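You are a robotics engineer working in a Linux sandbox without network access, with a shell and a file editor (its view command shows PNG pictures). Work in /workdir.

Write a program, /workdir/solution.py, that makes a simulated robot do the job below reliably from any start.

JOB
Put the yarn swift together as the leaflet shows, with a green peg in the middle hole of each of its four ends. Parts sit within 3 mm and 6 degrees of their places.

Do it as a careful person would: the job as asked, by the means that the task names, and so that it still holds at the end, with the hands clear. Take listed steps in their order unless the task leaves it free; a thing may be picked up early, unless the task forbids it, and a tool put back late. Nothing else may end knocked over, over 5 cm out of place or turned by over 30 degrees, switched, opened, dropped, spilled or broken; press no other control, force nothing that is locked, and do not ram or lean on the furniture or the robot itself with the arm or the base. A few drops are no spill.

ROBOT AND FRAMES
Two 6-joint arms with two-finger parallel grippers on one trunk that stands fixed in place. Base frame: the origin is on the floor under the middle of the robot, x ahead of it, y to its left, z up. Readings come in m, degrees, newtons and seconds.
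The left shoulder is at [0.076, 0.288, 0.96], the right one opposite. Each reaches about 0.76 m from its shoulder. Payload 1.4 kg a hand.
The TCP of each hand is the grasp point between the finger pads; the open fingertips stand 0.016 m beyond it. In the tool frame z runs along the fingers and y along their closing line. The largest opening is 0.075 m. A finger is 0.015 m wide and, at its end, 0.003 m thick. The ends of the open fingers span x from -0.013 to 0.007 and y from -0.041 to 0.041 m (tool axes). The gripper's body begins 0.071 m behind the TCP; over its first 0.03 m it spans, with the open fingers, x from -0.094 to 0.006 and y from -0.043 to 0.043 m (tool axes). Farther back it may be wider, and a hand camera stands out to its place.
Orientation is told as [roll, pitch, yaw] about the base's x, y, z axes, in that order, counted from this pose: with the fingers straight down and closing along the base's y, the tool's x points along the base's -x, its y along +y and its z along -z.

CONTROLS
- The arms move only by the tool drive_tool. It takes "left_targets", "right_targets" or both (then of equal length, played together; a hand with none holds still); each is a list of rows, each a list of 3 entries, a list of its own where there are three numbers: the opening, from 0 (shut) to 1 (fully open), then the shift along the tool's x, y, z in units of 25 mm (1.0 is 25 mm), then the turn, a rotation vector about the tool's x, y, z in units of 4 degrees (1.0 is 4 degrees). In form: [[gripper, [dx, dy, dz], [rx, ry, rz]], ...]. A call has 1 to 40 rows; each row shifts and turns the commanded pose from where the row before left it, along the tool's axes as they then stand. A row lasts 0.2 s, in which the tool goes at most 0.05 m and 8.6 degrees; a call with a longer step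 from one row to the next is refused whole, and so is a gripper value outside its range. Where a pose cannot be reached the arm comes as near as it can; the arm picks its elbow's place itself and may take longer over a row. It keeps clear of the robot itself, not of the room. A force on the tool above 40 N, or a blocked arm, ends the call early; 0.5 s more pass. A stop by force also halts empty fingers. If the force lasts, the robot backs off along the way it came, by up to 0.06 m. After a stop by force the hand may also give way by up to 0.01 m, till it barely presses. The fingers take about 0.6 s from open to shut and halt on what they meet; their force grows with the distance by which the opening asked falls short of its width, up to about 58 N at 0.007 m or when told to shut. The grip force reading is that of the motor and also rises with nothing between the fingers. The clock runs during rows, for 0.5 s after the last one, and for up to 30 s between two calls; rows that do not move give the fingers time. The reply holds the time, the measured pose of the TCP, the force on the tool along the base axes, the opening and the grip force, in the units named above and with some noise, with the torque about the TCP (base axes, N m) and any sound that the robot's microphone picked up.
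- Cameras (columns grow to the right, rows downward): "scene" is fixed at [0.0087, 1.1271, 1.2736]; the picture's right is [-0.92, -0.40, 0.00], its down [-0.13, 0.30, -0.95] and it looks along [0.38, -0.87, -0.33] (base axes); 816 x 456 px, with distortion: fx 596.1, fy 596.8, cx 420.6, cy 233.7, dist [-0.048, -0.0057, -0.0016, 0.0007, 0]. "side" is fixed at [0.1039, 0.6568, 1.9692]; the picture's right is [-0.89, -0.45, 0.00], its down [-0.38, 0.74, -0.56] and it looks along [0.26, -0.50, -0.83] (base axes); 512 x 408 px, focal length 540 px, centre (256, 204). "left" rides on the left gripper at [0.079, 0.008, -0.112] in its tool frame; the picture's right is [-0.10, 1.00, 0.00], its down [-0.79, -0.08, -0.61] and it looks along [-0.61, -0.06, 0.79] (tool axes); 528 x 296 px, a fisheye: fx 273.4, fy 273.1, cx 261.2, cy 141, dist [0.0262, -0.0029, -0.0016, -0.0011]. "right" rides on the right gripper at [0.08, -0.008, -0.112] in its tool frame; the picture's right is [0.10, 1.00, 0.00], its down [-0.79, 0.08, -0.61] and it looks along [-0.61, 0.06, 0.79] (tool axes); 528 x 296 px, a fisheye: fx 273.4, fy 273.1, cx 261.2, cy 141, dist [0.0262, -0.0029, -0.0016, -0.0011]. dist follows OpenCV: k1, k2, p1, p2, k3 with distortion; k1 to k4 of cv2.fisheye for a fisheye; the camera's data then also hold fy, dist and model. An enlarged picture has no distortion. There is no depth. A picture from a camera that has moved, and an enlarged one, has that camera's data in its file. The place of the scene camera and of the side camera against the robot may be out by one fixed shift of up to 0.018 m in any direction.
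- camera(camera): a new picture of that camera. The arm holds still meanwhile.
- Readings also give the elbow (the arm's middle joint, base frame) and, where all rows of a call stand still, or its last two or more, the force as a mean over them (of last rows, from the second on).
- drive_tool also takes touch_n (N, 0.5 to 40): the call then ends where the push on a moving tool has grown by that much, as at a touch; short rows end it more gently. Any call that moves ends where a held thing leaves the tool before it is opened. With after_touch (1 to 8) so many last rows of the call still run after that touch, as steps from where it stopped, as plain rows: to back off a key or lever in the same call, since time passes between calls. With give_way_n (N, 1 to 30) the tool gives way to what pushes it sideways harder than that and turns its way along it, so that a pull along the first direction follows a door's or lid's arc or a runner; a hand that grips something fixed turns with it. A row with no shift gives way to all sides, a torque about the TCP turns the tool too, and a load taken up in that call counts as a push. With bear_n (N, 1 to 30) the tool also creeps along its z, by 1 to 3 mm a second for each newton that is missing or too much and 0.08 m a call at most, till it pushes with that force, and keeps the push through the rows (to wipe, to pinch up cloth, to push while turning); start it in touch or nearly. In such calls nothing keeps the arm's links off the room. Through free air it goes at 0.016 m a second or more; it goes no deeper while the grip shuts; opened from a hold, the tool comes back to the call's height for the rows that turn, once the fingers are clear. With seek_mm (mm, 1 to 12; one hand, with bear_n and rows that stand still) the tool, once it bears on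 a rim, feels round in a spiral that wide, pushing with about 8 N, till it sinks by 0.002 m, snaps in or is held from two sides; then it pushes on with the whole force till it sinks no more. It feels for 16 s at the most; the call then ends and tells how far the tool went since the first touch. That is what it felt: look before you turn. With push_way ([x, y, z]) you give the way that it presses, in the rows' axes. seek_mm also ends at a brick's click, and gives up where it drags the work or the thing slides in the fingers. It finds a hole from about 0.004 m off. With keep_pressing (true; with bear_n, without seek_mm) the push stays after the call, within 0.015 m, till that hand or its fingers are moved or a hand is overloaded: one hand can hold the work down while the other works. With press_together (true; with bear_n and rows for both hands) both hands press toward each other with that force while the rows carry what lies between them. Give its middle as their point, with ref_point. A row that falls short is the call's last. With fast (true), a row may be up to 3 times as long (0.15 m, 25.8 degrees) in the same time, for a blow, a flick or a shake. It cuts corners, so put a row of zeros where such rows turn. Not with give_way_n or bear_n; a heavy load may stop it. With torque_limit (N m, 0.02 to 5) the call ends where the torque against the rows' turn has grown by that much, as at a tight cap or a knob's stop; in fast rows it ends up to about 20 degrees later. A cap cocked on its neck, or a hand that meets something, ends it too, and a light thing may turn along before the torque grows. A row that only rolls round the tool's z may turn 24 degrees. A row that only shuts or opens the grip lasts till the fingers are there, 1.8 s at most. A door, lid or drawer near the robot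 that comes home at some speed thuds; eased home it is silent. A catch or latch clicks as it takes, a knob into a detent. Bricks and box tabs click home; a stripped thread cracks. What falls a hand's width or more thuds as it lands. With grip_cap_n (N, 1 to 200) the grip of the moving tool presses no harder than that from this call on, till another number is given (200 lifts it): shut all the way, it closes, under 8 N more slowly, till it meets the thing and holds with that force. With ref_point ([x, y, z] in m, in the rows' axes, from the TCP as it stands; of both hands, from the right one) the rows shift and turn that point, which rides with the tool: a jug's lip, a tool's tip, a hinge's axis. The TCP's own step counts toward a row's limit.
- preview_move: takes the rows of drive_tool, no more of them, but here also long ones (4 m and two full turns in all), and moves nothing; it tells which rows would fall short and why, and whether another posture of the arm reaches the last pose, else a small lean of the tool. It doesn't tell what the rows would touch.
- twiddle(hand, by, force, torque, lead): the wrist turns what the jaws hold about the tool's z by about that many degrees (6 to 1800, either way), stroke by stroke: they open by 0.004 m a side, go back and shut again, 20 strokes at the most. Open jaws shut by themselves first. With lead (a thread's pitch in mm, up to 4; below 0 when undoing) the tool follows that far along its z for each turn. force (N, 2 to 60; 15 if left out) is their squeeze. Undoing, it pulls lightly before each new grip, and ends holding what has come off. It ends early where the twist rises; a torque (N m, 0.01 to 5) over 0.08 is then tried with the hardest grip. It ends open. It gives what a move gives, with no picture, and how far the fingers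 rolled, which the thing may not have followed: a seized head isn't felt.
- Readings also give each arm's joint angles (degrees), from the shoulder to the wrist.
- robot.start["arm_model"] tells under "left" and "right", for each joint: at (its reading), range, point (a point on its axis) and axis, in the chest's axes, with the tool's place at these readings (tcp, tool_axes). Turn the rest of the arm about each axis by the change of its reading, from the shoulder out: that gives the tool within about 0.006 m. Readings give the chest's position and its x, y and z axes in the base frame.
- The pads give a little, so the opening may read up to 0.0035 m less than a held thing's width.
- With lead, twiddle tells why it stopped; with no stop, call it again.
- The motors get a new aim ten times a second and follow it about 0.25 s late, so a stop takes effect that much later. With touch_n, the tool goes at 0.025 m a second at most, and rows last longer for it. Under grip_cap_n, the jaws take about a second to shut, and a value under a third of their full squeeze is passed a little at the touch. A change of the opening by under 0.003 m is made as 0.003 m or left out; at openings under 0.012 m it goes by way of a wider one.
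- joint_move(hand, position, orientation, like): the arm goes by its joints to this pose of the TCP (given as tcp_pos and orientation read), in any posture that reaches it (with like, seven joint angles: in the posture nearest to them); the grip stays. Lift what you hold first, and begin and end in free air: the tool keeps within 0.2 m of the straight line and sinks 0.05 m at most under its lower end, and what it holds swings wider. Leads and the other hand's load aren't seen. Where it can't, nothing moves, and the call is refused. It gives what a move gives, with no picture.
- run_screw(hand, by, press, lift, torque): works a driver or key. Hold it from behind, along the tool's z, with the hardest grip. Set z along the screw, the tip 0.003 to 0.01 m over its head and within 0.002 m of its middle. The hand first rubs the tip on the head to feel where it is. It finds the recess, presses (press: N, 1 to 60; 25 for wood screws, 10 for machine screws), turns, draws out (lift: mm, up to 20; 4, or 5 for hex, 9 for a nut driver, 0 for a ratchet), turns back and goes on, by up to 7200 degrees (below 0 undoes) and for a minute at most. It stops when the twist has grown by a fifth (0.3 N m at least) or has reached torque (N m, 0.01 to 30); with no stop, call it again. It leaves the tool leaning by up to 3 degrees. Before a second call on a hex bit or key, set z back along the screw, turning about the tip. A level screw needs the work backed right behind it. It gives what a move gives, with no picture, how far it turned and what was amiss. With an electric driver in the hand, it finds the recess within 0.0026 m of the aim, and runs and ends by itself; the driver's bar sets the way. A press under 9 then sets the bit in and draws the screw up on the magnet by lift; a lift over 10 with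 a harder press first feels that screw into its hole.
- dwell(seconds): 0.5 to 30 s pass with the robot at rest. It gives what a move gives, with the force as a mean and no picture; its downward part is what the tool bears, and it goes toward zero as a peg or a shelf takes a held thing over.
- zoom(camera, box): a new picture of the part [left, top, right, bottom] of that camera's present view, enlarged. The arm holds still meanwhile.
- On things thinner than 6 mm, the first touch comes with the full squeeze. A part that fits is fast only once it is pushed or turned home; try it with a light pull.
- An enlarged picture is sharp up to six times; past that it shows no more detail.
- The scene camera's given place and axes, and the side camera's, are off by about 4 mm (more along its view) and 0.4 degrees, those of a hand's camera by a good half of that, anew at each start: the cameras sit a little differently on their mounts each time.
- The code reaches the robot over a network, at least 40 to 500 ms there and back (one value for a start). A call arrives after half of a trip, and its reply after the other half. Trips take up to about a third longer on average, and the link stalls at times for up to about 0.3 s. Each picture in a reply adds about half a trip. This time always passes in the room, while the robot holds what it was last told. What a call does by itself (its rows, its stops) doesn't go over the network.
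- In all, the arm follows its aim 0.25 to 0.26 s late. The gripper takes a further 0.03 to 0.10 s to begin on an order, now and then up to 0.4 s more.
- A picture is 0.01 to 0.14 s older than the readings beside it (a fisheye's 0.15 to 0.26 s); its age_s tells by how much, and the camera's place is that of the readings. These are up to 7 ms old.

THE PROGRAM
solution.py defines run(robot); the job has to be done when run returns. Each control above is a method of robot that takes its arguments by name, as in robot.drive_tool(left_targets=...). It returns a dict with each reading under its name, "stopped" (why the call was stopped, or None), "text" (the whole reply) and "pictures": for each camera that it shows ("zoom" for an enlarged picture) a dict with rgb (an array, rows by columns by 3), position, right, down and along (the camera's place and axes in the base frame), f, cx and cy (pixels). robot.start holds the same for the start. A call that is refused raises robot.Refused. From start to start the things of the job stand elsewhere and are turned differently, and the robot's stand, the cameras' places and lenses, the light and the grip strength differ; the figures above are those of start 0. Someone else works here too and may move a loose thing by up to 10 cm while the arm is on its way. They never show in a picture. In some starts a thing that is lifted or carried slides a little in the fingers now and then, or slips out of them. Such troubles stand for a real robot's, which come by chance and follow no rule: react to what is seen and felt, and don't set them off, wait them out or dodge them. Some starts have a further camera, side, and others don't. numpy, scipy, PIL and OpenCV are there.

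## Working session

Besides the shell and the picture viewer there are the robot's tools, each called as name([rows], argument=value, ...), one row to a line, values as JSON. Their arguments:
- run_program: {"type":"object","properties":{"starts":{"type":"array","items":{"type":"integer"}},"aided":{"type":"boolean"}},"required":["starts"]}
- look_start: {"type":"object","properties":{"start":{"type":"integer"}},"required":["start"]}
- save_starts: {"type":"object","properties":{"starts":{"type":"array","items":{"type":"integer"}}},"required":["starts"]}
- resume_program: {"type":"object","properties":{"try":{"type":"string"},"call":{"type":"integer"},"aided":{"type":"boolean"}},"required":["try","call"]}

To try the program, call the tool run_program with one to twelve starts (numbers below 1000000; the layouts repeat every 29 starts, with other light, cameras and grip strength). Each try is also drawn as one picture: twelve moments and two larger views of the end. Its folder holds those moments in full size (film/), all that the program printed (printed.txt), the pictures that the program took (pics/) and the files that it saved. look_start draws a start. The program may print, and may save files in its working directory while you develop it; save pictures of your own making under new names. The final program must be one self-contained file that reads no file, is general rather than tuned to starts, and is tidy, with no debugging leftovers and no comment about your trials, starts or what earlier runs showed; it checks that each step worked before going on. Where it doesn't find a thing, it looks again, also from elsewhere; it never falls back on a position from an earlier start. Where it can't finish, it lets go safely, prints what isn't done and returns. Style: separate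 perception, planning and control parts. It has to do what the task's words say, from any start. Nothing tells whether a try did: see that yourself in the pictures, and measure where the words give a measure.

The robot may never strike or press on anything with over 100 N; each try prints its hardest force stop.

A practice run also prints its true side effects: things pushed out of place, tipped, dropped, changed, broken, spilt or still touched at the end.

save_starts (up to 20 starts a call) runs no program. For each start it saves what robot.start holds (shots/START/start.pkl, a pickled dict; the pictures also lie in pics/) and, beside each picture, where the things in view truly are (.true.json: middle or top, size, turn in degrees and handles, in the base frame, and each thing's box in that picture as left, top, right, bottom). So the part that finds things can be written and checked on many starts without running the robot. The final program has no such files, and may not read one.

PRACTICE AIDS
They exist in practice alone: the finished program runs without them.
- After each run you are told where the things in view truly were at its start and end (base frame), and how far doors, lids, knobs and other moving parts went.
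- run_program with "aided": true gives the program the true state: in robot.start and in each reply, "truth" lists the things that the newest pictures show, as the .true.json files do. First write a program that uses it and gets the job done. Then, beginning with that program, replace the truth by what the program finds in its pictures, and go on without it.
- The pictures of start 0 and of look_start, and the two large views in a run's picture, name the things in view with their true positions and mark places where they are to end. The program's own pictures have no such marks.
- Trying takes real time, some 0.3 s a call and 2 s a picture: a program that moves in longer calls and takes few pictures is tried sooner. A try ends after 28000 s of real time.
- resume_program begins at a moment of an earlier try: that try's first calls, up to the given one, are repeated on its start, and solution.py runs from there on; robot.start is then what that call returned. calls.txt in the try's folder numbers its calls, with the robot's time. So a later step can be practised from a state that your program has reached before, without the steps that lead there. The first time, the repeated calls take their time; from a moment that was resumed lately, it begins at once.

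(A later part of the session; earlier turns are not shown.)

```bash
cd /workdir; cat src/b_perception.py
```

```text
# ======================================================================================
# Perception
# ======================================================================================

GRIPPER_GREY = 0.25     # the fingers' brightness where the table's is 1
MAP_STEP = 0.002
MAP_X, MAP_Y = np.arange(0.15, 0.95, MAP_STEP), np.arange(-0.75, 0.75, MAP_STEP)


def ramp(values, zero, one):
    return np.clip((values - zero) / (one - zero), 0, 1)


def likeness(rgb, colour):
    """How much each white-balanced pixel looks like the colour class, from 0 to 1."""
    logs = np.log(np.maximum(rgb, 0) + 0.01)
    red, blue, light = logs[..., 0] - logs[..., 1], logs[..., 2] - logs[..., 1], rgb[..., 1]
    if colour == WOOD:
        return ramp(blue, -0.1, -0.25) * ramp(red, -0.1, 0.03) * ramp(red + 0.35 * blue, 0.2, 0.12) \
            * ramp(light, 0.2, 0.35)
    if colour == DARK:
        return ramp(red, 0.05, 0.18) * ramp(red + 0.35 * blue, 0.04, 0.11) * ramp(light, 0.8, 0.55)
    if colour == GREEN:
        return ramp(red, -0.15, -0.35) * ramp(blue, -0.03, -0.15)
    if colour == SHADED:
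        return np.maximum(likeness(rgb, GREEN), ramp(light, 0.34, 0.24))
    if colour == SLATE:
        return ramp(blue - red, -0.2, -0.05) * ramp(red, -0.35, -0.2) * ramp(light, 0.8, 0.6)
    grey = ramp(np.hypot(red, blue), 0.22, 0.12)
    return grey * ramp(light, 0.25, 0.5) if colour == WHITE else grey * ramp(light, 1.0, 0.5)


def likenesses(rgb, colours):
    """The likeness of each column of pixels to its own colour class."""
    like = np.zeros(rgb.shape[:2])
    for colour in set(colours):
        like[:, colours == colour] = likeness(rgb[:, colours == colour], colour)
    return like


def whiteness(rgb):
    """Like the white class, but only where it is well lit."""
    return likeness(rgb, WHITE) * ramp(rgb[..., 1], 0.55, 0.9)


def camera_pose(shot):
    axes = np.array([shot["right"], shot["down"], shot["along"]]).T
    left, _, right = np.linalg.svd(axes)
    return rigid(left @ right, shot["position"])


class Picture:
    """An enlarged, distortion-free picture of a hand camera, placed in the room."""

    def __init__(self, shot, mount, tool, doubt, opening, gains=None):
        self.tool, self.pose, self.doubt = tool, tool @ mount, doubt
        self.focal, self.centre = shot["f"], np.array([shot["cx"], shot["cy"]]) - 0.5
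        raw = cv2.GaussianBlur(shot["rgb"].astype(np.float32), (0, 0), 0.6)
        self.size = np.array(raw.shape[1::-1])
        gripper = np.zeros(raw.shape[:2], np.uint8)
        for hull in gripper_hulls(opening):
            outline = np.clip(self.project(carry(tool, hull))[0], -1e5, 1e5)
            cv2.fillConvexPoly(gripper, cv2.convexHull(outline.round().astype(np.int32)), 1)
        self.gains = self._white_balance(raw, gripper) if gains is None else gains
        self.rgb = raw * self.gains
        margin = 2 * int(0.012 * self.focal) + 1
        self.clear = 1.0 - cv2.dilate(gripper, np.ones((margin, margin), np.uint8)).astype(np.float32)

    @staticmethod
    def _white_balance(raw, gripper):
        """Gains that make the grey fingers neutral and the brightest wide grey surface 1."""
        fingers = raw[cv2.erode(gripper, np.ones((25, 25), np.uint8)) > 0]
        fingers = fingers[fingers[:, 1] <= np.percentile(fingers[:, 1], 70)]
        gains = GRIPPER_GREY / np.median(fingers, axis=0)
        seen = (raw * gains)[(gripper == 0) & (whiteness(raw * gains) > 0.5)]
        if len(seen) > 0.1 * gripper.size:
            gains = gains / np.percentile(seen[:, 1], 70)
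        return gains.astype(np.float32)

    @property
    def eye(self):
        return self.pose[:3, 3]

    def moved(self, motion):
        other = copy.copy(self)
        other.tool, other.pose = motion @ self.tool, motion @ self.pose
        return other

    def project(self, points):
        """Pixels and depths of points of the room."""
        local = (points - self.eye) @ self.pose[:3, :3]
        depth = local[..., 2]
        return local[..., :2] / np.maximum(depth, 0.005)[..., None] * self.focal + self.centre, depth

    def remoteness(self, point):
        """How far a point seems to shift over the table for each radian that the camera errs."""
        sight = self.eye - point
        return sight @ sight / max(sight[2], 0.001)

    def sample(self, image, pixels):
        pixels = pixels.astype(np.float32)
        return cv2.remap(image, pixels[..., 0], pixels[..., 1], cv2.INTER_LINEAR)

    def shows(self, points, border=2.0):
        pixels, depth = self.project(points)
        inside = (depth > 0.02) & np.all((pixels > border) & (pixels < self.size - 1 - border), axis=-1)
        return inside & (self.sample(self.clear, pixels[None])[0] > 0.99)

    def from_above(self, image, height):
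        """The image laid on the level plane at this height, and where the plane is in view."""
        x, y = np.meshgrid(MAP_X, MAP_Y, indexing="ij")
        pixels, depth = self.project(np.stack([x, y, np.full_like(x, height)], axis=-1))
        seen = (self.sample(self.clear, pixels) > 0.99) & (depth > 0.02)
        return self.sample(image.astype(np.float32), pixels), seen.astype(np.float32)


@dataclass
class Item:
    """A part at a pose; spread tells how far it may be from there."""
    shape: Shape
    pose: np.ndarray
    spread: np.ndarray = field(default_factory=lambda: spread(5, 3, 2, 4))
    held: bool = False
    pivot: np.ndarray = field(default_factory=lambda: np.zeros(3))  # the point that it would turn about
    support: float = 0.0    # the share of its outline that the picture bears out
    merit: float = 0.0      # edge points borne out around its middle, less those that are not
    seen: int = 0           # outline points in view
    remoteness: float = 0.0     # of the view that it was seen in
    leaning: np.ndarray = None  # the further step, in its own axes, that the picture alone asks for
    doubt: np.ndarray = None    # the covariance of that step

    @property
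    def place(self):
        return self.pose[:3, 3]

    @property
    def found(self):
        return self.seen >= 25 and self.support >= 0.55

    def moved(self, motion):
        return replace(self, pose=motion @ self.pose)


def visible_edges(picture, item, scene):
    """The item's edge samples that the picture should show, with a flag for outline edges."""
    eye = carry(inverse(item.pose), picture.eye)
    edges = item.shape.outline(eye)
    sight = unit(eye - edges["point"])
    one, other = (edges["face"] * sight).sum(axis=1), (edges["other_face"] * sight).sum(axis=1)
    outline = (one * other < 0) & ~edges["hole"]
    steep = np.minimum(one, other) > np.where(edges["colour"] == SHADED, 0.08, 0.3)
    keep = np.where(edges["hole"], one > 0.15, outline | steep)
    keep &= picture.shows(carry(item.pose, edges["point"]))
    edges, outline = edges[keep], outline[keep]
    lifted = edges["point"] + 0.0002 * (edges["face"] + edges["other_face"])
    lifted[edges["hole"]] += 0.002 * edges["face"][edges["hole"]]
    keep = np.ones(len(edges), bool)
    for body in scene:
        local = inverse(body.pose)
        keep &= ~body.shape.hides(carry(local @ item.pose, lifted), carry(local, picture.eye))
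    return edges[keep], outline[keep]


def edge_frames(picture, pose, edges):
    """Each edge sample's pixel, its direction there, and the outward direction across it."""
    points, rotation = carry(pose, edges["point"]), pose[:3, :3]
    pixels = picture.project(points)[0]
    along = unit(picture.project(points + 1e-4 * edges["tangent"] @ rotation.T)[0] - pixels)
    outward = np.where(edges["hole"][:, None], edges["other_face"], edges["face"] + edges["other_face"])
    lean = picture.project(points + 1e-4 * outward @ rotation.T)[0] - pixels
    across = along[:, ::-1] * (1, -1)
    return pixels, along, across * np.where((across * lean).sum(axis=1) < 0, -1, 1)[:, None]


def slide(picture, items, scene, reach=0.024):
    """How well the items' outlines show at best, and the motion over the table that brings them there."""
    samples = []
    for item in items:
        edges, outline = visible_edges(picture, item, scene)
        edges = edges[(outline | edges["hole"]) & (edges["colour"] == item.shape.colour)]
        samples.append((edges, carry(item.pose, edges["point"]), edge_frames(picture, item.pose, edges)[2]))
    edges, points, across = (np.concatenate(part) for part in zip(*samples))
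    if len(edges) < 10:
        return 0.0, np.eye(4)
    edges, points, across = (part[::1 + len(part) // 120] for part in (edges, points, across))
    steps = np.arange(-reach, reach + 0.001, 0.002)
    shifts = np.array(list(itertools.product(steps, steps, [0.0])))
    best = (-1.0, None)
    for yaw in np.arange(-6, 6.1, 1.5) if items[0].shape.boxes else [0.0]:
        turned = swayed(items[0].place, np.radians([0, 0, 0, 0, 0, yaw]))
        pixels = picture.project(carry(turned, points) + shifts[:, None])[0]
        inner, outer = (picture.sample(picture.rgb, pixels + way * across) for way in (-2.5, 2.5))
        lighter = inner.mean(axis=2) - outer.mean(axis=2)
        contrast = np.linalg.norm(inner - outer, axis=2) / (0.15 + np.minimum(inner, outer).mean(axis=2))
        kind = np.where(edges["hole"], lighter > 0, 1.3 - likenesses(outer, edges["colour"]))
        score = np.sqrt(np.minimum(contrast, 0.4)) * kind * likenesses(inner, edges["colour"])
        score = (score * picture.sample(picture.clear, pixels)).mean(axis=1)
        score *= 1 - 0.15 * np.linalg.norm(shifts, axis=1) / reach - 0.01 * abs(yaw)
        if score.max() > best[0]:
            best = score.max(), shift(*shifts[score.argmax()]) @ turned
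    return best


@dataclass
class Match:
    """Edge samples of a part, each with the picture's edge that was found for it."""
    edges: np.ndarray
    outline: np.ndarray     # whether the sample is on the part's outline
    targets: np.ndarray     # pixels
    across: np.ndarray
    valid: np.ndarray
    likeness: np.ndarray    # of the pixels on the part's side
    contrast: np.ndarray


def match_edges(picture, pose, edges, outline, reach):
    """For each edge sample, the best fitting image edge within reach pixels across it."""
    pixels, along, across = edge_frames(picture, pose, edges)
    steps = np.arange(-reach - 2, reach + 2.01, 0.5)
    track = pixels[:, None] + steps[:, None] * across[:, None]
    colours = sum(picture.sample(picture.rgb, track + side * along[:, None]) for side in (-1, 0, 1)) / 3
    clear = picture.sample(picture.clear, track) > 0.99
    like = likenesses(colours.swapaxes(0, 1), edges["colour"]).T
    slope = np.linalg.norm(colours[:, 2:] - colours[:, :-2], axis=2)[:, 2:-2]
    light = colours.mean(axis=2)
    inner, outer = like[:, :-8], like[:, 8:]
    darker = light[:, :-8] - light[:, 8:]
    kind = np.where(outline[:, None], 1.15 - outer, 0.3)
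    kind[(outline & (edges["colour"] == SHADED))[:, None] & (outer > 0.5)] = 0.0
    kind = np.where(edges["hole"][:, None], darker > 0, kind) * (inner + 0.05)
    here = slope[:, 1:-1]
    contrast = here / (0.15 + np.minimum(light[:, :-8], light[:, 8:]))
    peak = (here >= slope[:, :-2]) & (here >= slope[:, 2:]) & (contrast > 0.035) & clear[:, 4:-4]
    score = peak * np.sqrt(contrast) * kind * np.exp(-(steps[4:-4] / reach)**2)
    best, rows = score.argmax(axis=1), np.arange(len(edges))
    before, at, after = (slope[rows, best + k] for k in range(3))
    offset = steps[best + 4] + 0.25 * (before - after) / np.minimum(before - 2 * at + after, -1e-9)
    valid = (score[rows, best] > 0) & (abs(offset) < reach + 1)
    targets = pixels + np.where(valid, offset, 0)[:, None] * across
    return Match(edges, outline, targets, across, valid, inner[rows, best], contrast[rows, best])


def edge_equations(picture, points, match):
    """Pixel misses, and how they change as each point moves through the room."""
    (pixels, depth), targets, across = picture.project(points), match.targets, match.across
    slant = (pixels - picture.centre) / picture.focal
    gradient = np.c_[across, -(across * slant).sum(axis=1)] * (picture.focal / depth)[:, None]
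    return ((pixels - targets) * across).sum(axis=1), gradient @ picture.pose[:3, :3].T


def lever(pose, points, gradient):
    return np.c_[gradient @ pose[:3, :3], np.cross(points - pose[:3, 3], gradient) @ pose[:3, :3]]


def shared_errors(match, points):
    """Ways in which many edge samples err alike, one to a column, each at its usual size in pixels.

    Blur and shadow shift whole edges, above all those on the table, and a peg's flats alter its girth.
    """
    edges = match.edges
    kinds = edges["kind"][:, None] == np.unique(edges["kind"])
    on_table = points[:, 2] < TABLE + 0.002
    girth = (edges["colour"] == GREEN) & (abs(edges["tangent"][:, 2]) > 0.9)
    return np.c_[kinds * np.where(on_table, 0.6, 0.25)[:, None], 0.25 * match.outline, girth]


def fit(picture, items, others=()):
    """Moves the camera and the items, each within its doubt, until their edges match.

    Others only hide things. Returns the corrected picture and the moved items.
    """
    prior = block_diag(np.linalg.inv(picture.doubt), *[np.diag(item.spread**-2) for item in items])
    state = np.zeros(len(prior))

    def placed():
        sway = swayed(picture.tool[:3, 3], state[:6])
        return picture.moved(sway), [
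            replace(item, pose=(sway if item.held else np.eye(4)) @ item.pose @ swayed(item.pivot, own),
                    support=0.0, seen=0)
            for item, own in zip(items, state[6:].reshape(-1, 6))]

    widest = np.array([np.clip(1.6 * item.spread[2 * item.held], 0.004 * (not item.held), 0.02) * picture.focal
                       / np.linalg.norm(item.place - picture.eye) for item in items]).clip(3, 40)
    for radii in np.round(np.vstack([widest, np.geomspace(widest, 2, 6), np.full(len(items), 2)])):
        view, current = placed()
        matches, evidence = {}, {}
        for k, item in enumerate(current):
            edges, outline = visible_edges(view, item, current + list(others))
            if len(edges):
                matches[k] = match_edges(view, item.pose, edges, outline, radii[k])
        for _ in range(3):
            normal, pull = prior.copy(), -prior @ state
            for k, match in matches.items():
                points = carry(current[k].pose, match.edges["point"])
                miss, gradient = edge_equations(view, points, match)
                rows = np.c_[lever(shift(*view.tool[:3, 3]), points, gradient) * (0 if items[k].held else -1),
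                             lever(current[k].pose @ shift(*items[k].pivot), points, gradient)]
                scale = max(0.5, radii[k] / 4)
                weight = match.valid / (1 + (miss / scale)**2)**1.5 / (4 * scale**2)
                shared = shared_errors(match, points)
                felt = shared.T * weight
                weighted = rows.T * weight - (felt @ rows).T @ np.linalg.solve(felt @ shared + np.eye(len(felt)), felt)
< truncated lines 303-457 >
...] + DISC_HEIGHT / 2, 0.3
        elif item.shape.boxes:
            rest, lean = TABLE + on_board * RAIL_TOP + BAR_HEIGHT / 2, 0.1
        else:
            rest, lean = TABLE + SOCKET_TOP, 1.2
        yaw = 3 if item.shape.boxes else 0.01
        if name in self.built:
            rocks = name not in STAND and "upper arm" in self.built
            return Item(item.shape, self.place_of(name), spread(3, 0.4, max(lean, 1.0 * rocks), yaw))
        if lean_of(item.pose) < 2.5 and abs(z - rest) < 0.005:
            return Item(item.shape, level(x, y, rest, yaw_of(item.pose)), spread(5, 0.4, lean, yaw))
        return Item(item.shape, item.pose, spread(5, 3, (1, 2) if item.shape.boxes else 3, yaw))

    def update(self, items, unsure=()):
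        """Remembers the items; hidden parts of the swift follow those that were seen."""
        self.things.update(items)
        on_pin = {name: items[name] for name in self.built if name in items and name not in (*PEGS, *unsure)}
        if not on_pin:
            return

        def turned(names):
            turns = [wrap(yaw_of(on_pin[name].pose) - yaw_of(self.place_of(name)), 180)
                     for name in names if name in on_pin]
            return np.mean(turns) if turns else 0.0

        weights = [item.pose[:2, :2] @ np.linalg.inv(item.doubt)[:2, :2] @ item.pose[:2, :2].T
                   for item in on_pin.values()]
        centre = np.linalg.solve(sum(weights), sum(w @ item.place[:2] for w, item in zip(weights, on_pin.values())))
        self.swift = level(*centre, self.swift[2, 3], yaw_of(self.swift) + turned(FEET))
        self.spin += turned(ARMS)
        self.arrange(set(self.built) - set(items))

    def arrange(self, names):
        for name in names:
            self.things[name] = replace(self.things[name], pose=self.place_of(name))


class Reckoning:
    """A Kalman filter over both arms' errors and the things' places (x, y and yaw).

    A thing seen from two postures shows how the arm errs, and that in turn corrects the places
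    of all the things that this arm has seen.
    """
    ARM_DOUBT = np.array([0.5, 0.8, 0.8, 4, 2, 4, 2.5, 2.5, 2.5, 25, 25, 25, 1, 1, 1, 0.3, 0.2, 0.2])
    TIP_DOUBT = 0.004       # the readings are much truer in position than in orientation
    PLANAR = [0, 1, 5]
    UNKNOWN, RESTLESS = spread(100, 0, 0, 30)[PLANAR], spread(0.7, 0, 0, 0.3)[PLANAR]

    def __init__(self, arms, scene):
        self.arms, self.scene = arms, scene
        self.joints = {arm.side: np.zeros(6) for arm in arms}
        blocks = {arm.side: self._arm_doubt(arm) for arm in arms}
        blocks.update(dict.fromkeys(SHAPES, np.diag(self.UNKNOWN**2)))
        self.covariance = block_diag(*blocks.values())
        ends = np.cumsum([len(block) for block in blocks.values()])
        self.slots = {name: np.arange(end - len(blocks[name]), end) for name, end in zip(blocks, ends)}

    def _arm_doubt(self, arm):
        doubt = np.diag(self.ARM_DOUBT**2)
        slope = arm.sensitivity(shift(*ARM_ROOT[arm.side] + (0.38, 0, -0.1)) @ pointing(10))[:3]
        gain = doubt @ slope.T @ np.linalg.inv(slope @ doubt @ slope.T + self.TIP_DOUBT**2 * np.eye(3))
        return doubt - gain @ slope @ doubt

    def _fade(self, slots, kept, sizes):
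        self.covariance[slots] *= kept
        self.covariance[:, slots] *= kept
        self.covariance[slots, slots] += np.square(sizes)

    def forget(self, name):
        self._fade(self.slots[name], 0.0, self.UNKNOWN)

    def expect(self, arm, read):
        """The tool's likely true pose at a new reading, and the covariance of that."""
        joints, slots = joints_of(arm.side, read)[0], self.slots[arm.side]
        kept = 0.98 * np.exp(-np.linalg.norm(joints - self.joints[arm.side]) / 60)
        sway = self.ARM_DOUBT[arm.SWAY] * (1 + (arm.joint_errors(read)[2] / 12)**2)
        self._fade(slots[arm.SWAY], kept, sway * np.sqrt(1 - kept**2))
        arm.errors[arm.SWAY] *= kept
        self.joints[arm.side] = joints
        slope = arm.sensitivity(read)
        doubt = slope @ self.covariance[np.ix_(slots, slots)] @ slope.T
        return arm.true_pose(read), doubt + np.diag(spread(0.1, 0.1, 0.01, 0.01)**2)

    def learn(self, arm, read, tool, items, guesses):
        """Takes in items as a picture with the tool at this pose shows them, and as they were expected."""
        guesses = dict(guesses)
        for name, item in sorted(items.items(), key=lambda pair: pair[1].remoteness):
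            built = name in self.scene.built
            if item.held or built and name in PEGS:
                continue
            mark = "base" if built else name
            self._fade(self.slots[mark], 1.0, self.RESTLESS)
            for moved in (False, True):
                if moved:
                    self.forget(mark)
                seen = item.moved(arm.true_pose(read) @ inverse(tool))
                change = self._update(*self._surprise(arm, read, mark, seen, guesses[name], built and name in ARMS))
                if change is not None:
                    self._apply(change, guesses)
                    break

    def _surprise(self, arm, read, mark, seen, guess, spins):
        """How the thing as seen differs from the guess: the difference, its slope and its noise."""
        axes = block_diag(seen.pose[:3, :3], seen.pose[:3, :3])
        loose = guess.spread.copy()
        loose[self.PLANAR] = 0.0005, 0.0005, 0.003 if seen.shape.boxes and not spins else 1.0
        lever = np.eye(6)
        lever[:3, 3:] = np.cross(np.eye(3), seen.place - arm.true_pose(read)[:3, 3]).T
        slope = np.zeros((6, len(self.covariance)))
        slope[:, self.slots[arm.side]] = -lever @ arm.sensitivity(read)
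        slope[self.PLANAR, self.slots[mark]] = 1.0
        return (sway_between(guess.pose, seen.pose) + axes @ seen.leaning, slope,
                axes @ (seen.doubt + np.diag(loose**2)) @ axes.T)

    def _update(self, surprise, slope, noise):
        """The change that explains the surprise, or None if that is beyond belief."""
        weight = np.linalg.inv(slope @ self.covariance @ slope.T + noise)
        if surprise @ weight @ surprise > 25:
            return None
        gain = self.covariance @ slope.T @ weight
        self.covariance -= gain @ slope @ self.covariance
        self.covariance = (self.covariance + self.covariance.T) / 2
        return gain @ surprise

    def _apply(self, change, guesses):
        def motion(mark, pivot):
            x, y, yaw = change[self.slots[mark]]
            return swayed(pivot, (x, y, 0, 0, 0, yaw))

        scene = self.scene
        for arm in self.arms:
            arm.errors += change[self.slots[arm.side]]
        swift = motion("base", scene.swift[:3, 3]) if scene.built else None
        for things in (scene.things, guesses):
            for name, item in things.items():
                things[name] = item.moved(swift if name in scene.built else motion(name, item.place))
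        if scene.built:
            scene.swift = swift @ scene.swift


class Sighting:
    """What one picture shows: the items found in it, and its camera as corrected by them."""

    def __init__(self, picture, scene):
        self.picture, self.scene, self.items = picture, scene, {}

    def _cover(self, names):
        things = {**self.scene.things, **self.items}
        return [item for name, item in things.items() if name not in names and item.shape is not BOARD]

    def _accept(self, picture, items):
        motion = picture.pose @ inverse(self.picture.pose)
        self.items = {**{name: item.moved(motion) for name, item in self.items.items()}, **items}
        self.picture = picture

    def in_view(self, item):
        return self.picture.shows(carry(item.pose, item.shape.edges["point"])).mean()

    def confirm(self, guesses, unsure=()):
        """Fits the guesses together and keeps those that the picture bears out."""
        guesses = {name: item for name, item in guesses.items() if self.in_view(item) > 0.1}
        swift = [name for name in self.scene.built if name in guesses]
        loose = [[name] for name, item in guesses.items()
                 if name not in swift and not item.held and item.shape is not BOARD]
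        guesses.update({name: self._better_hold(name, item) for name, item in guesses.items() if item.held})
        for group in [swift] * bool(swift) + loose:
            others = self._cover(guesses) + [item for name, item in guesses.items() if name not in group]
            guesses.update(zip(group, self._better_start([guesses[name] for name in group], others)))
        for name in set(unsure) & set(guesses):
            guess, others = guesses[name], self._cover(guesses) + [guesses[other] for other in guesses if other != name]
            wide = replace(guess, spread=guess.spread * (3, 3, 2, 2, 2, 2))
            starts = [wide.moved(shift(z=height)) for height in (0.0, 0.006, 0.012)]
            guesses[name] = self._best_of(guess, starts, others)
        while guesses:
            picture, items = fit(self.picture, list(guesses.values()), self._cover(guesses))
            found = {name: item for name, item in zip(guesses, items) if item.found}
            if len(found) == len(guesses):
                return self._accept(picture, found)
            guesses = {name: guesses[name] for name in found}

    def _better_start(self, guesses, others):
        """The guesses as they are, or shifted over the table together if that fits better."""
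        motion = slide(self.picture, guesses, guesses + others)[1]
        slid = [guess.moved(motion) for guess in guesses]
        distance, angle = apart(guesses[0].pose, slid[0].pose)
        if distance < 0.003 and angle < 1:
            return guesses

        def borne_out(start):
            items = fit(self.picture, start, others)[1]
            return sum(item.support * item.seen for item in items) / (10 + sum(item.seen for item in items))

        return max(guesses, slid, key=borne_out)

    def _better_hold(self, name, guess):
        """The guess at a held part, allowing for it to have pivoted or slid between the fingers."""
        tool, others = self.picture.tool, self._cover([name])
        loose = replace(guess, spread=guess.spread * (2, 2, 4, 2, 2, 2))
        starts = [loose.moved(shift(z=-sink) @ tool @ turn("y", pivot) @ inverse(tool))
                  for pivot in (0, 4, -4, 8, -8, 13, -13, 19, -19, 26, -26) for sink in (0.0, 0.006, 0.012)]
        return self._best_of(guess, starts, others)

    def _best_of(self, guess, starts, others):
        """The guess, at the pose of the first fit that is well borne out, or else of the best nearby."""
        def worth(item):
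            distance, angle = apart(guess.pose, item.pose)
            return item.found * (item.support - 5 * distance - 0.003 * angle) * np.sqrt(item.seen)

        best = guess
        for count, start in enumerate([guess, *starts]):
            best = max(best, fit(self.picture, [start], others)[1][0], key=worth)
            if best.support > max(0.78, 0.94 - 0.08 * count):
                break
        return replace(guess, pose=best.pose)

    def find_swift(self):
        """Puts the scene's swift where the picture shows it, however it was shifted or its arms spun."""
        scene = self.scene
        stand, rotor = ([name for name in scene.built if (name in STAND) == low] for low in (True, False))

        def best_motion(names, centres, widest, reach):
            items, pivot = [scene.expected(name) for name in names], scene.swift[:3, 3]
            trials = []
            for centre, yaw in itertools.product(centres, np.arange(-widest, widest + 1, 12)):
                jump = swayed(pivot, (*centre[:2] - pivot[:2], 0, 0, 0, np.radians(yaw)))
                moved = [item.moved(jump) for item in items]
                score, motion = slide(self.picture, moved, moved + self._cover(names), reach)
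                trials.append((score * (1 - abs(yaw) / 900), motion @ jump))
            return max(trials, key=lambda trial: trial[0])[1]

        top = scene.things[(rotor or stand)[0]]
        likely = spot_slabs(self.picture, likeness(self.picture.rgb, top.shape.colour),
                            2 * top.shape.bounds()[1][0], BAR_WIDTH, top.place[2] + BAR_HEIGHT / 2)
        centres = [pose[:3, 3] for pose in [scene.swift, *likely]
                   if np.linalg.norm((pose - scene.swift)[:2, 3]) < 0.16
                   and all(np.linalg.norm(pose[:2, 3] - item.place[:2]) > 0.03 for item in self._cover(scene.built)
                           if not item.held)]
        scene.swift = best_motion(rotor or stand, centres, 180 if set(rotor) & set(PEGS) else 84, 0.012) @ scene.swift
        scene.arrange(scene.built)
        if rotor:
            scene.swift, scene.spin = scene.swift @ turn("z", scene.spin), 0.0
            yaw = yaw_of(best_motion(stand, [scene.swift[:3, 3]], 84, 0.002))
            scene.swift, scene.spin = scene.swift @ turn("z", yaw), -yaw
            scene.arrange(scene.built)

    def is_twin(self, name, item):
        """Whether the middle of this bar looks more like that of its look-alike."""
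        if item.shape not in TWINS:
            return False
        twin = Item(TWINS[item.shape], item.pose, spread(1, 1, 0.3, 0.3))
        own = replace(twin, shape=item.shape)
        merits = [fit(self.picture, [guess], self._cover([name]))[1][0].merit for guess in (own, twin)]
        return merits[1] >= merits[0]

    def in_line(self, first, second):
        """Whether one of two things hides the other's middle."""
        return any(front.shape.hides(carry(inverse(front.pose) @ back.pose, [np.mean(back.shape.bounds(), axis=0)]),
                                     carry(inverse(front.pose), self.picture.eye))[0]
                   for front, back in ((first, second), (second, first)))

    def discover(self, name):
        """Searches the whole picture for a thing; returns whether it is there."""
        shape, trials = SHAPES[name], []
        taken = [item for other, item in {**self.scene.things, **self.items}.items()
                 if other != name and item.shape.colour == shape.colour]
        for guess in spot(self.picture, shape):
            gap = 0.15 if shape is BOARD else 0.025
            if all(np.linalg.norm(guess.place[:2] - other.place[:2]) > gap for other in taken):
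                trial = copy.copy(self)
                trial.confirm({name: guess})
                item = trial.items.get(name)
                if trial.picture is not self.picture and trial.in_view(item) > 0.7 \
                        and trial.picture.shows(item.place[None])[0] and not trial.is_twin(name, item) \
                        and not any(trial.in_line(item, other) for other in taken):
                    trials.append(trial)
        if trials:
            best = max(trials, key=lambda trial: trial.items[name].support)
            self.picture, self.items = best.picture, best.items
        return bool(trials)
```

```bash
cd /workdir; sed -n 300,460p src/b_perception.py
```

```text
                shared = shared_errors(match, points)
                felt = shared.T * weight
                weighted = rows.T * weight - (felt @ rows).T @ np.linalg.solve(felt @ shared + np.eye(len(felt)), felt)
                columns = np.r_[:6, 6 * k + 6:6 * k + 12]
                normal[np.ix_(columns, columns)] += weighted @ rows
                pull[columns] -= weighted @ miss
                evidence[k] = weighted[6:] @ rows[:, 6:], -weighted[6:] @ miss
            state = state + np.linalg.solve(normal, pull)
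            view, current = placed()
    view.doubt = np.linalg.inv(normal)[:6, :6]
    for k, (information, pull) in evidence.items():
        current[k].doubt = np.linalg.inv(information + np.diag(spread(50, 50, 30, 30)**-2))
        current[k].leaning = current[k].doubt @ pull
        judge(view, current[k], matches[k])
    return view, current


def judge(picture, item, match):
    """Notes how well the picture bears the item out, by its weaker kind of edges."""
    edges = match.edges
    near = match.valid & (abs(edge_equations(picture, carry(item.pose, edges["point"]), match)[0]) < 1.2)
    coloured = match.likeness > 0.25
    good = near & (coloured | (match.contrast > 0.12) | (edges["colour"] == STEEL))
    telling = match.outline | edges["hole"]
    lengthwise = abs(edges["tangent"][:, np.subtract(*item.shape.bounds()).argmin()]) > 0.9999
    shares = [good[group].mean() for group in (telling & lengthwise, telling & ~lengthwise) if group.sum() >= 8]
    item.support = (0.7 * min(shares, default=0.0) + 0.3 * max(shares, default=0.0)) \
        * ramp((good & coloured).sum() / max(good.sum(), 1), 0.05, 0.3)
    item.seen = int(telling.sum())
    item.remoteness = picture.remoteness(item.place)
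    middle = abs(edges["point"][:, 0]) < 0.021
    item.merit = (good & middle).sum() - 2.0 * (telling & middle & ~good).sum()


def peaks(score, threshold, gap, count):
    """Map cells of the best scores, at least gap apart."""
    score, found = score.copy(), []
    while len(found) < count and score.max() > threshold:
        i, j = np.unravel_index(score.argmax(), score.shape)
        found.append((i, j))
        cv2.circle(score, (int(j), int(i)), int(gap / MAP_STEP), -1.0, -1)
    return found


def spot_slabs(picture, like, length, width, height, count=4):
    """Level poses at which a rectangle of this likeness and size may lie, best first."""
    like, seen = picture.from_above(like, height)
    evidence = cv2.resize((2 * like - 1) * seen, None, fx=0.5, fy=0.5, interpolation=cv2.INTER_AREA)
    rows, columns = evidence.shape
    side = int(np.hypot(rows, columns)) + 1
    inner = [int(size / MAP_STEP / 4) * 2 + 1 for size in (length, width)]
    outer = [inner[0] + 10, inner[1] + 6]
    best, best_yaw = np.full(evidence.shape, -1, np.float32), np.zeros(evidence.shape)
    for yaw in range(-90, 90, 3):
        warp = cv2.getRotationMatrix2D((columns / 2, rows / 2), -yaw, 1)
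        warp[:, 2] += (side / 2 - columns / 2, side / 2 - rows / 2)
        turned = cv2.warpAffine(evidence, warp, (side, side))
        core, whole = (cv2.boxFilter(turned, -1, tuple(size[::-1]), normalize=False) for size in (inner, outer))
        ring = np.prod(outer) - np.prod(inner)
        score = 0.6 * core / np.prod(inner) - 0.4 * (whole - core) / ring
        score = cv2.warpAffine(score, warp, (columns, rows), flags=cv2.INTER_LINEAR | cv2.WARP_INVERSE_MAP)
        best_yaw[score > best], best = yaw, np.maximum(score, best)
    best = cv2.resize(best, None, fx=2, fy=2, interpolation=cv2.INTER_CUBIC)
    return [level(MAP_X[i], MAP_Y[j], height, best_yaw[i // 2, j // 2])
            for i, j in peaks(best, 0.35, max(0.03, width), count)]


def spot_discs(picture, height, count=4):
    """Level poses at which a white ring with a dark hole may lie, best first."""
    light, seen = picture.from_above(np.log(picture.rgb[..., 1] + 0.05), height)
    white = picture.from_above(whiteness(picture.rgb), height)[0]
    radius = np.hypot(*np.mgrid[-18:19, -18:19]) * MAP_STEP

    def mean(image, near, far):
        kernel = ((radius >= near) & (radius <= far)).astype(np.float32)
        return cv2.filter2D(image, -1, kernel / kernel.sum())

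    face = mean(light, 0.009, 0.019)
    blotchy = np.sqrt(np.maximum(mean(light**2, 0.009, 0.019) - face**2, 0))
    score = np.minimum(face - mean(light, 0, 0.003), 0.5) + np.minimum(face - mean(light, 0.027, 0.034), 0.3)
    score = (score - 3 * blotchy) * (mean(white * seen, 0.009, 0.019) > 0.8) * seen
    return [level(MAP_X[i], MAP_Y[j], height) for i, j in peaks(score, 0.12, 0.03, count)]


def spot_pegs(picture, height, count=6):
    """Poses at which a peg may stand with its shoulder at this height, best first."""
    green = likeness(picture.rgb, GREEN)

    def layer(z):
        like, seen = picture.from_above(green, height + z)
        return cv2.blur((2 * like - 1) * seen, (5, 5))

    body = np.mean([layer(z) for z in np.linspace(0.005, PEG_LENGTH - 0.005, 6)], axis=0)
    ends = np.mean([layer(z) for z in (-0.022, -0.014, PEG_LENGTH + 0.014)], axis=0)
    return [level(MAP_X[i], MAP_Y[j], height) for i, j in peaks(0.7 * body - 0.3 * ends, 0.55, 0.04, count)]


def spot(picture, shape):
    """Guesses at where things of this shape are in the picture."""
    if shape is BOARD:
        like = np.max([likeness(picture.rgb, colour) for colour in (SLATE, WOOD, DARK, GREEN)], axis=0)
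        return [Item(shape, pose, spread(30, 3, 0.6, 8))
                for pose in spot_slabs(picture, like, *BOARD_SIZE[:2], TABLE + BOARD_SIZE[2], count=3)]
    if shape is DISC:
        return [Item(shape, raised(pose, -DISC_HEIGHT / 2), spread(3, 4, 4, 0.01))
                for pose in spot_discs(picture, TABLE + 0.016)]
    if shape is SEATED_PEG:
        return [Item(shape, pose, spread(4, 2, 1, 0.01)) for pose in spot_pegs(picture, TABLE + SOCKET_TOP)]
    length = 2 * shape.bounds()[1][0]
    return [Item(shape, raised(pose, -0.005), spread(6, 8, (0.5, 2), 6))
            for pose in spot_slabs(picture, likeness(picture.rgb, shape.colour), length, BAR_WIDTH, TABLE + 0.022)]


PEGS = ("first peg", "second peg", "third peg", "fourth peg")
BOARDS = ("one board", "other board")
FEET, ARMS = ("base", "cross foot"), ("lower arm", "upper arm")
STAND = (*FEET, "disc")
SHAPES = {**dict.fromkeys(BOARDS, BOARD), "base": BASE, "cross foot": FOOT, "lower arm": LOWER_ARM,
          "upper arm": UPPER_ARM_BAR, **dict.fromkeys(PEGS, SEATED_PEG), "disc": DISC}
TWINS = {BASE: FOOT, FOOT: BASE, LOWER_ARM: UPPER_ARM_BAR, UPPER_ARM_BAR: LOWER_ARM}


class Scene:
    """Where the things were last seen."""

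    def __init__(self):
        self.things = {}
        self.built = {}     # the parts of the swift so far, each with its place on the base
        self.swift = None   # the base's pose, as all the parts on its pin tell it
        self.spin = 0.0     # how far the arms have turned on the pin

    def besides(self, *names):
        return [item for name, item in self.things.items() if name not in names]

    def boards(self):
        return [self.things[name] for name in BOARDS if name in self.things]

    def obstacles(self, *names):
        """The things but these, and the room that the seated pegs would sweep if the arms turned."""
        pegs = [self.place_of(name) for name in PEGS if name in self.built]
        sweep = [Item(PEGS_SWEEP, level(*self.swift[:2, 3], pose[2, 3])) for pose in pegs[:1]]
        return self.besides(*names) + sweep

    def place_of(self, name):
        return self.swift @ turn("z", 0.0 if name in STAND else self.spin) @ self.built[name]

    def expected(self, name):
        """The thing as remembered; set exactly level if it seems to rest as it should."""
        item = self.things[name]
        if item.held:
            return item
        x, y, z = item.place
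        on_board = any(board.shape.distance(carry(inverse(board.pose), [(x, y, TABLE + 0.003)]))[0] < 0
                       for board in self.boards())
        if item.shape is BOARD:
            rest, lean = TABLE + BOARD_SIZE[2], 0.4
        elif item.shape is DISC:
            rest, lean = TABLE + on_board * BOARD_SIZE[2] + DISC_HEIGHT / 2, 0.3
        elif item.shape.boxes:
            rest, lean = TABLE + on_board * RAIL_TOP + BAR_HEIGHT / 2, 0.1
        else:
```

```bash
cd /workdir; cat src/c_planning.py src/d_control.py
```

```text
# ======================================================================================
# Planning
# ======================================================================================

SIDES = {"left": 1, "right": -1}
PEG_HOLE = HOLE_OFFSETS[1]
DISC_SEAT = (BAR_HEIGHT + DISC_HEIGHT) / 2
ARM_SEAT = BAR_HEIGHT + DISC_HEIGHT
SHIFTING_COST = 15.0    # what it takes to be worth moving the base before building on it


@dataclass
class Grip:
    """A way to hold a part."""
    tool: np.ndarray    # the tool's pose in the part's frame
    width: float
    opening: float      # of the fingers on the way to the part and away from it
    depth: float        # how far the fingertips reach down past the part's top
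    cost: float


@dataclass
class Transfer:
    """How one hand takes a part, turned by spin about its axis, and sets it down again."""
    side: str
    grip: Grip
    spin: float
    seat_spin: float
    cost: float


def grip_at(x, tip_height, tilt):
    """The tool pose whose lowest fingertip corner is at this height."""
    drop = 0.016 * np.cos(np.radians(tilt)) + 0.005 * np.sin(np.radians(tilt))
    return shift(x, 0, tip_height + drop) @ pointing(tilt)


def grips_for(shape):
    """The grips that suit a part, and the turns about its axis that leave it the same."""
    if shape is DISC:
        return [Grip(grip_at(-0.012 * np.sin(np.radians(tilt)) - 0.002, -0.0035, tilt), 2 * DISC_RADIUS, 0.066,
                     0.01, (tilt / 12)**2) for tilt in (5, 15, 25, 35, 42)], range(0, 360, 15)
    if shape.colour == GREEN:
        return [Grip(grip_at(0.0, PEG_LENGTH - depth, tilt), 2 * PEG_RADIUS, 0.04, depth,
                     ((tilt - 15) / 10)**2 + 100 * (0.05 - depth))
                for tilt in (10, 20, 28, 35, 42) for depth in (0.05, 0.03)], range(0, 360, 15)
    return [Grip(grip_at(-offset, -0.0045, tilt), BAR_WIDTH, 0.052, 0.014,
                 ((tilt - 15) / 9)**2 + 700 * (offset - 0.048))
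            for tilt in (5, 15, 25, 35) for offset in (0.048, 0.065)], (0, 180)


def nearest_gap(points, things):
    return min([item.shape.distance(carry(inverse(item.pose), points)).min() for item in things], default=1.0)


def reach_cost(margin):
    return np.where(margin > 2, np.maximum(38 - margin, 0)**2 / 30, np.inf)


def crowding_cost(tool, opening, things):
    fingers, body = (carry(tool, points) for points in gripper_points(opening))
    raised_things = [item for item in things if item.shape is not BOARD]
    gap = min(nearest_gap(fingers, raised_things), nearest_gap(body, things) - 0.005,
              body[:, 2].min() - TABLE - 0.005)
    return 2000 * max(0.0, 0.012 - gap) if gap > 0 else 100 - 5000 * gap


def best_spin(arm, poses, grip, spins, things):
    """The cheapest way to have the tool at a part in the first pose, and go on to the others: cost and spin."""
    tools = np.array([[pose @ turn("z", spin) @ grip.tool for spin in spins] for pose in poses])
    costs = reach_cost(np.minimum(arm.margin(tools), arm.margin(raised(tools, 0.05))).min(axis=0))
    costs = costs + 0.02 * abs(arm.read_joints(tools[0])[0][:, 5])
    best = (np.inf, 0.0)
    for k in np.argsort(costs):
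        if costs[k] < best[0]:
            best = min(best, (costs[k] + crowding_cost(tools[0, k], grip.opening, things), spins[k]))
    return best


def plan_transfer(arms, item, seats, things):
    """The easiest way for one hand to bring the item to the first seat and on to the others, or None."""
    grips, spins = grips_for(item.shape)
    plans = []
    for arm, grip in itertools.product(arms, grips):
        (take, spin), (put, seat_spin) = (best_spin(arm, poses, grip, spins, things) for poses in ([item.pose], seats))
        plans.append(Transfer(arm.side, grip, spin, seat_spin, take + put + grip.cost))
    best = min(plans, key=lambda plan: plan.cost)
    return best if np.isfinite(best.cost) else None


def footprint(half_length, step=0.02):
    """Points around a bar that lies along x."""
    xs = np.linspace(-half_length, half_length, round(2 * half_length / step) + 1)
    return np.array([(x, y, 0) for x in xs for y in (-BAR_WIDTH / 2, BAR_WIDTH / 2)])


def site_costs(sites, bar_arm, peg_arm, boards, loose):
    """What it would cost to build the swift with its base at each of these poses."""
    def cheapest(arm, seats, shape, spins):
        costs = [reach_cost(arm.margin(raised(seats @ turn("z", spin) @ grip.tool, 0.04))) + grip.cost
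                 for grip in grips_for(shape)[0] for spin in spins]
        return np.min(costs, axis=0)

    costs = sum(2 * cheapest(bar_arm, sites @ level(0, 0, ARM_SEAT, yaw), FOOT, (0, 180)) for yaw in (0, 90))
    for yaw in range(0, 360, 90):
        holes = (sites @ turn("z", yaw) @ shift(PEG_HOLE, 0, ARM_SEAT + BAR_HEIGHT / 2))[:, :3, 3]
        away = holes - ARM_ROOT[peg_arm.side]
        seats = np.tile(np.eye(4), (len(sites), 1, 1))
        seats[:, :3, 3] = holes
        seats[:, :3, :3] = Rotation.from_rotvec(np.outer(np.arctan2(away[:, 1], away[:, 0]), UP)).as_matrix()
        costs = costs + cheapest(peg_arm, seats, PEG, (0,))
    bar = footprint(FOOT_LENGTH / 2)
    cross = np.r_[bar, carry(turn("z", 90), bar)]
    feet = (cross @ sites[:, :3, :3].transpose(0, 2, 1) + sites[:, None, :3, 3]).reshape(-1, 3)
    gaps = [np.ones(len(feet))]
    for item in boards + loose:
        feet[:, 2] = item.place[2] - 0.002 * (item.shape is BOARD)
        gaps.append(item.shape.distance(carry(inverse(item.pose), feet)) - 0.02 * (item.shape is DISC))
    gap = np.min(gaps, axis=0).reshape(len(sites), -1).min(axis=1)
    return costs + np.where(gap > 0.012, 1000 * np.maximum(0.03 - gap, 0), np.inf)


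def plan_site(arms, scene):
    """Where to build: the base's own pose, or a pose between the boards that suits both arms."""
    base, boards = scene.things["base"], scene.boards()
    loose = scene.besides("base", *BOARDS)
    bar_arm, peg_arm = sorted(arms, key=lambda arm: -SIDES[arm.side] * scene.things["cross foot"].place[1])
    rim = np.concatenate([carry(board.pose, board.shape.edges["point"]) for board in boards])
    table = cv2.convexHull(rim[:, :2].astype(np.float32))
    sites = np.array([level(x, y, TABLE + BAR_HEIGHT / 2, yaw)
                      for x in np.arange(0.3, 0.66, 0.015) for y in np.arange(-0.27, 0.28, 0.015)
                      if cv2.pointPolygonTest(table, (x, y), True) > 0.115 for yaw in range(0, 180, 15)])
    costs = site_costs(np.r_[base.pose[None], sites], bar_arm, peg_arm, boards, loose)
    best = (costs[0], None)
    for k in np.argsort(costs[1:])[:40]:
        if costs[k + 1] + SHIFTING_COST < best[0]:
            transfer = plan_transfer(arms, base, [sites[k]], scene.besides("base"))
            if transfer:
                best = min(best, (costs[k + 1] + SHIFTING_COST + 0.2 * transfer.cost, k), key=lambda pair: pair[0])
    return base.pose if best[1] is None else sites[best[1]]


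def overview(arm, point, swing=0.0):
    """A tool pose from which the hand's camera has the surroundings of the point in clear view."""
    away = np.subtract(point[:2], ARM_ROOT[arm.side][:2])
    target = level(*point[:2], TABLE + 0.04, np.degrees(np.arctan2(away[1], away[0])) + swing)
    poses = np.array([target @ pointing(tilt) @ turn("y", -sight) @ shift(z=-distance) @ turn("y", sight)
                      @ shift(*-CAMERA_PLACE) for distance in (0.45, 0.4, 0.35) for sight in (17, 11)
                      for tilt in (25, 20, 30, 15, 10, 38)])
    poses = poses[poses[:, 2, 3] > TABLE + 0.19]
    return poses[np.argmax(np.minimum(arm.margin(poses), 11))]


def blend(side, start, end, shares):
    """Poses on the straight line between two, turning as the joints would."""
    first, last = joints_of(side, np.array([start, end]))[0]
    poses = [forward(side, first + share * (last - first)) for share in shares]
    return [rigid(pose[:3, :3], start[:3, 3] + share * (end - start)[:3, 3]) for pose, share in zip(poses, shares)]


def plan_route(arm, start, goal, opening, load, things):
    """Waypoints to the goal: straight if the way is free, else as little higher as needed."""
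    points = np.concatenate([*gripper_points(opening), load])

    def gap(poses):
        return nearest_gap(np.concatenate([carry(pose, points) for pose in poses]), things)

    needed = min(0.018, 0.9 * gap([start]), 0.9 * gap([goal]))
    for lift in np.arange(0.0, 0.2, 0.02):
        height = min(start[2, 3], goal[2, 3]) + lift
        first, last = (raised(pose, max(0.0, height - pose[2, 3])) for pose in (start, goal))
        if gap(blend(arm.side, first, last, np.linspace(0, 1, 25))) >= needed:
            break
    return [first, last, goal]


# ======================================================================================
# Control
# ======================================================================================

ROW_SHIFT, ROW_TURN, ROWS_PER_CALL = 0.025, 4.0, 40
LARGEST_LAG = spread(12, 25, 3, 3)
WIDE_VIEW = np.radians([-41, -31, 41, 31])


class Mishap(Exception):
    """A step went wrong in a way that calls for a fresh look and another go."""


class SwiftLost(Mishap):
    """The swift is not where it was last seen."""


class Hand:
    """One arm with its gripper and camera; all poses are true ones, as far as they are known."""

    def __init__(self, robot, side):
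        self.robot, self.side, self.arm = robot, side, ArmModel(side)
        self._note(robot.start)
        shot = robot.start["pictures"][side]
        self.focal, self.centre, self.size = shot["f"], (shot["cx"], shot["cy"]), shot["rgb"].shape[1::-1]
        self.mount = self.told_mount = inverse(self.read) @ camera_pose(shot)
        self.aim, self.order = self.read, min(1.0, self.opening / FULL_OPENING)
        self.lag, self.trail, self.gains = np.zeros(6), np.zeros(6), None

    def _note(self, reply):
        angles = reply[f"{self.side}_orientation"]
        self.read = rigid(Rotation.from_euler("xyz", angles, degrees=True).as_matrix() @ FINGERS_DOWN,
                          reply[f"{self.side}_tcp_pos"])
        self.opening = reply[f"{self.side}_gripper_width"]

    @property
    def pose(self):
        return self.arm.true_pose(self.read)

    def _drive(self, aims, **options):
        """Sends the commanded pose through the aims."""
        aims = [self.aim, *aims, aims[-1]]
        steps = [untwist(inverse(first) @ second) for first, second in zip(aims, aims[1:])]
        rows = [[self.order, (step[:3] / ROW_SHIFT).tolist(), (np.degrees(step[3:]) / ROW_TURN).tolist()]
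                for step in steps]
        for step in np.diff(joints_of(self.side, np.array(aims))[0], axis=0):
            self.trail = np.clip(self.trail + step, -JOINT_PLAY, JOINT_PLAY)
        for first in range(0, len(rows), ROWS_PER_CALL):
            reply = self.robot.drive_tool(**{f"{self.side}_targets": rows[first:first + ROWS_PER_CALL]}, **options)
            self._note(reply)
            if reply["stopped"]:
                self.aim = self.read
                raise Mishap(f"the {self.side} hand was stopped ({reply['stopped']})")
        self.aim = aims[-1]

    def _glide(self, waypoints, pace):
        """Rows' aims through the waypoints, easing in and out of each leg.

        The arm strays from its readings where the joints' errors change quickly, so it goes slowly there.
        """
        aims, start, shares = [], self.aim, np.linspace(0, 1, 9)
        for end in waypoints:
            poses = blend(self.side, start, end, shares)
            joints, errors = joints_of(self.side, np.array(poses))[0], [self.arm.joint_errors(pose) for pose in poses]
            steps = np.c_[np.array([apart(*pair) for pair in zip(poses, poses[1:])]) / (pace, 4),
                          np.diff(joints, axis=0) / 4.5, np.diff(errors, axis=0) / 0.6]
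            rows = np.r_[0, np.cumsum(abs(steps).max(axis=1))]
            count = int(np.ceil(rows[-1] - 0.01))
            eased = rows[-1] * (1 - np.cos(np.pi * np.arange(1, count) / max(count, 1))) / 2
            aims += blend(self.side, start, end, np.interp(eased, rows, shares)) + [end] * (count > 0)
            start = end
        return aims or [start]

    def move(self, *waypoints, pace=0.025):
        """Goes through free air; ends within a few millimetres of the last waypoint."""
        for _ in range(2):
            self._drive(self._glide([self.arm.read_pose(pose) for pose in waypoints], pace))
            if np.all(abs(sway_between(self.read, self.aim)) < LARGEST_LAG):
                return
            self.aim, waypoints = self.read, waypoints[-1:]     # the robot has cut a row short

    def nudge(self, goal, pace=0.008, touching=False):
        """Goes to a pose nearby, making up for the arm's sag and for the play of joints that turn back."""
        start = joints_of(self.side, self.aim)[0] - self.trail
        if not touching:
            self.lag = np.clip(sway_between(self.read, forward(self.side, start)), -2 * LARGEST_LAG, 2 * LARGEST_LAG)
        goal = self.arm.read_pose(goal)
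        end = joints_of(self.side, swayed(goal[:3, 3], self.lag) @ goal)[0]
        trail = np.where(abs(end - start) > JOINT_PLAY / 4, np.sign(end - start) * JOINT_PLAY, self.trail)
        self._drive(self._glide([forward(self.side, joints + trail) for joints in (start, end)], pace))

    def give(self, point):
        """The motion by which the soft arm yields to one newton that pushes up at the point."""
        joints, tip = joints_of(self.side, self.read)[0], self.pose[:3, 3]
        slopes = np.array([sway_between(self.read, forward(self.side, joints + 0.01 * step)) for step in np.eye(6)])
        slopes /= np.radians(0.01)
        return slopes.T @ (slopes @ np.r_[UP, np.cross(point - tip, UP)] / JOINT_STIFFNESS)

    def press(self, point, force):
        """Pushes straight down at the point with about this force, and lets up again."""
        low = swayed(self.aim[:3, 3], -force * self.give(point)) @ self.aim
        self._drive(blend(self.side, self.aim, low, [0.2, 0.4, 0.6, 0.8, 1, 1, 1, 0.6, 0.3, 0]))

    def stir(self, radius):
        """Circles sideways about the present aim, to free a part that rests on a rim."""
        angles = np.radians(np.arange(0, 481, 40))
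        self._drive([shift(radius * np.cos(angle), radius * np.sin(angle)) @ self.aim for angle in angles] + [self.aim])

    def set_opening(self, opening):
        self.order = opening / FULL_OPENING
        self._drive([self.aim] * 3)

    def wait(self, seconds):
        self._note(self.robot.dwell(seconds=seconds))

    def view_of(self, points):
        """The angles, left, top, right and bottom, within which the camera sees the points."""
        local = carry(inverse(self.pose @ self.mount), points)
        angles = unit(local[:, :2]) * np.arctan2(np.hypot(local[:, 0], local[:, 1]), local[:, 2])[:, None]
        return np.r_[angles.min(axis=0) - 0.05, angles.max(axis=0) + 0.05]

    def picture(self, reckoning, view):
        box = np.clip(view * self.focal + np.tile(self.centre, 2), 0, np.tile(self.size, 2))
        shot = self.robot.zoom(camera=self.side, box=[int(edge) for edge in box])["pictures"]["zoom"]
        self.read = camera_pose(shot) @ inverse(self.told_mount)
        picture = Picture(shot, self.mount, *reckoning.expect(self.arm, self.read), self.opening, self.gains)
        self.gains = picture.gains
        return picture

    def recentre(self, offset):
        """Takes in that the camera shows the middle of the jaws this far along the tool's y."""
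        self.mount = shift(y=-offset) @ self.mount
        self.arm.errors[self.arm.TOOL] += (0, 1000 * offset, 0)
```

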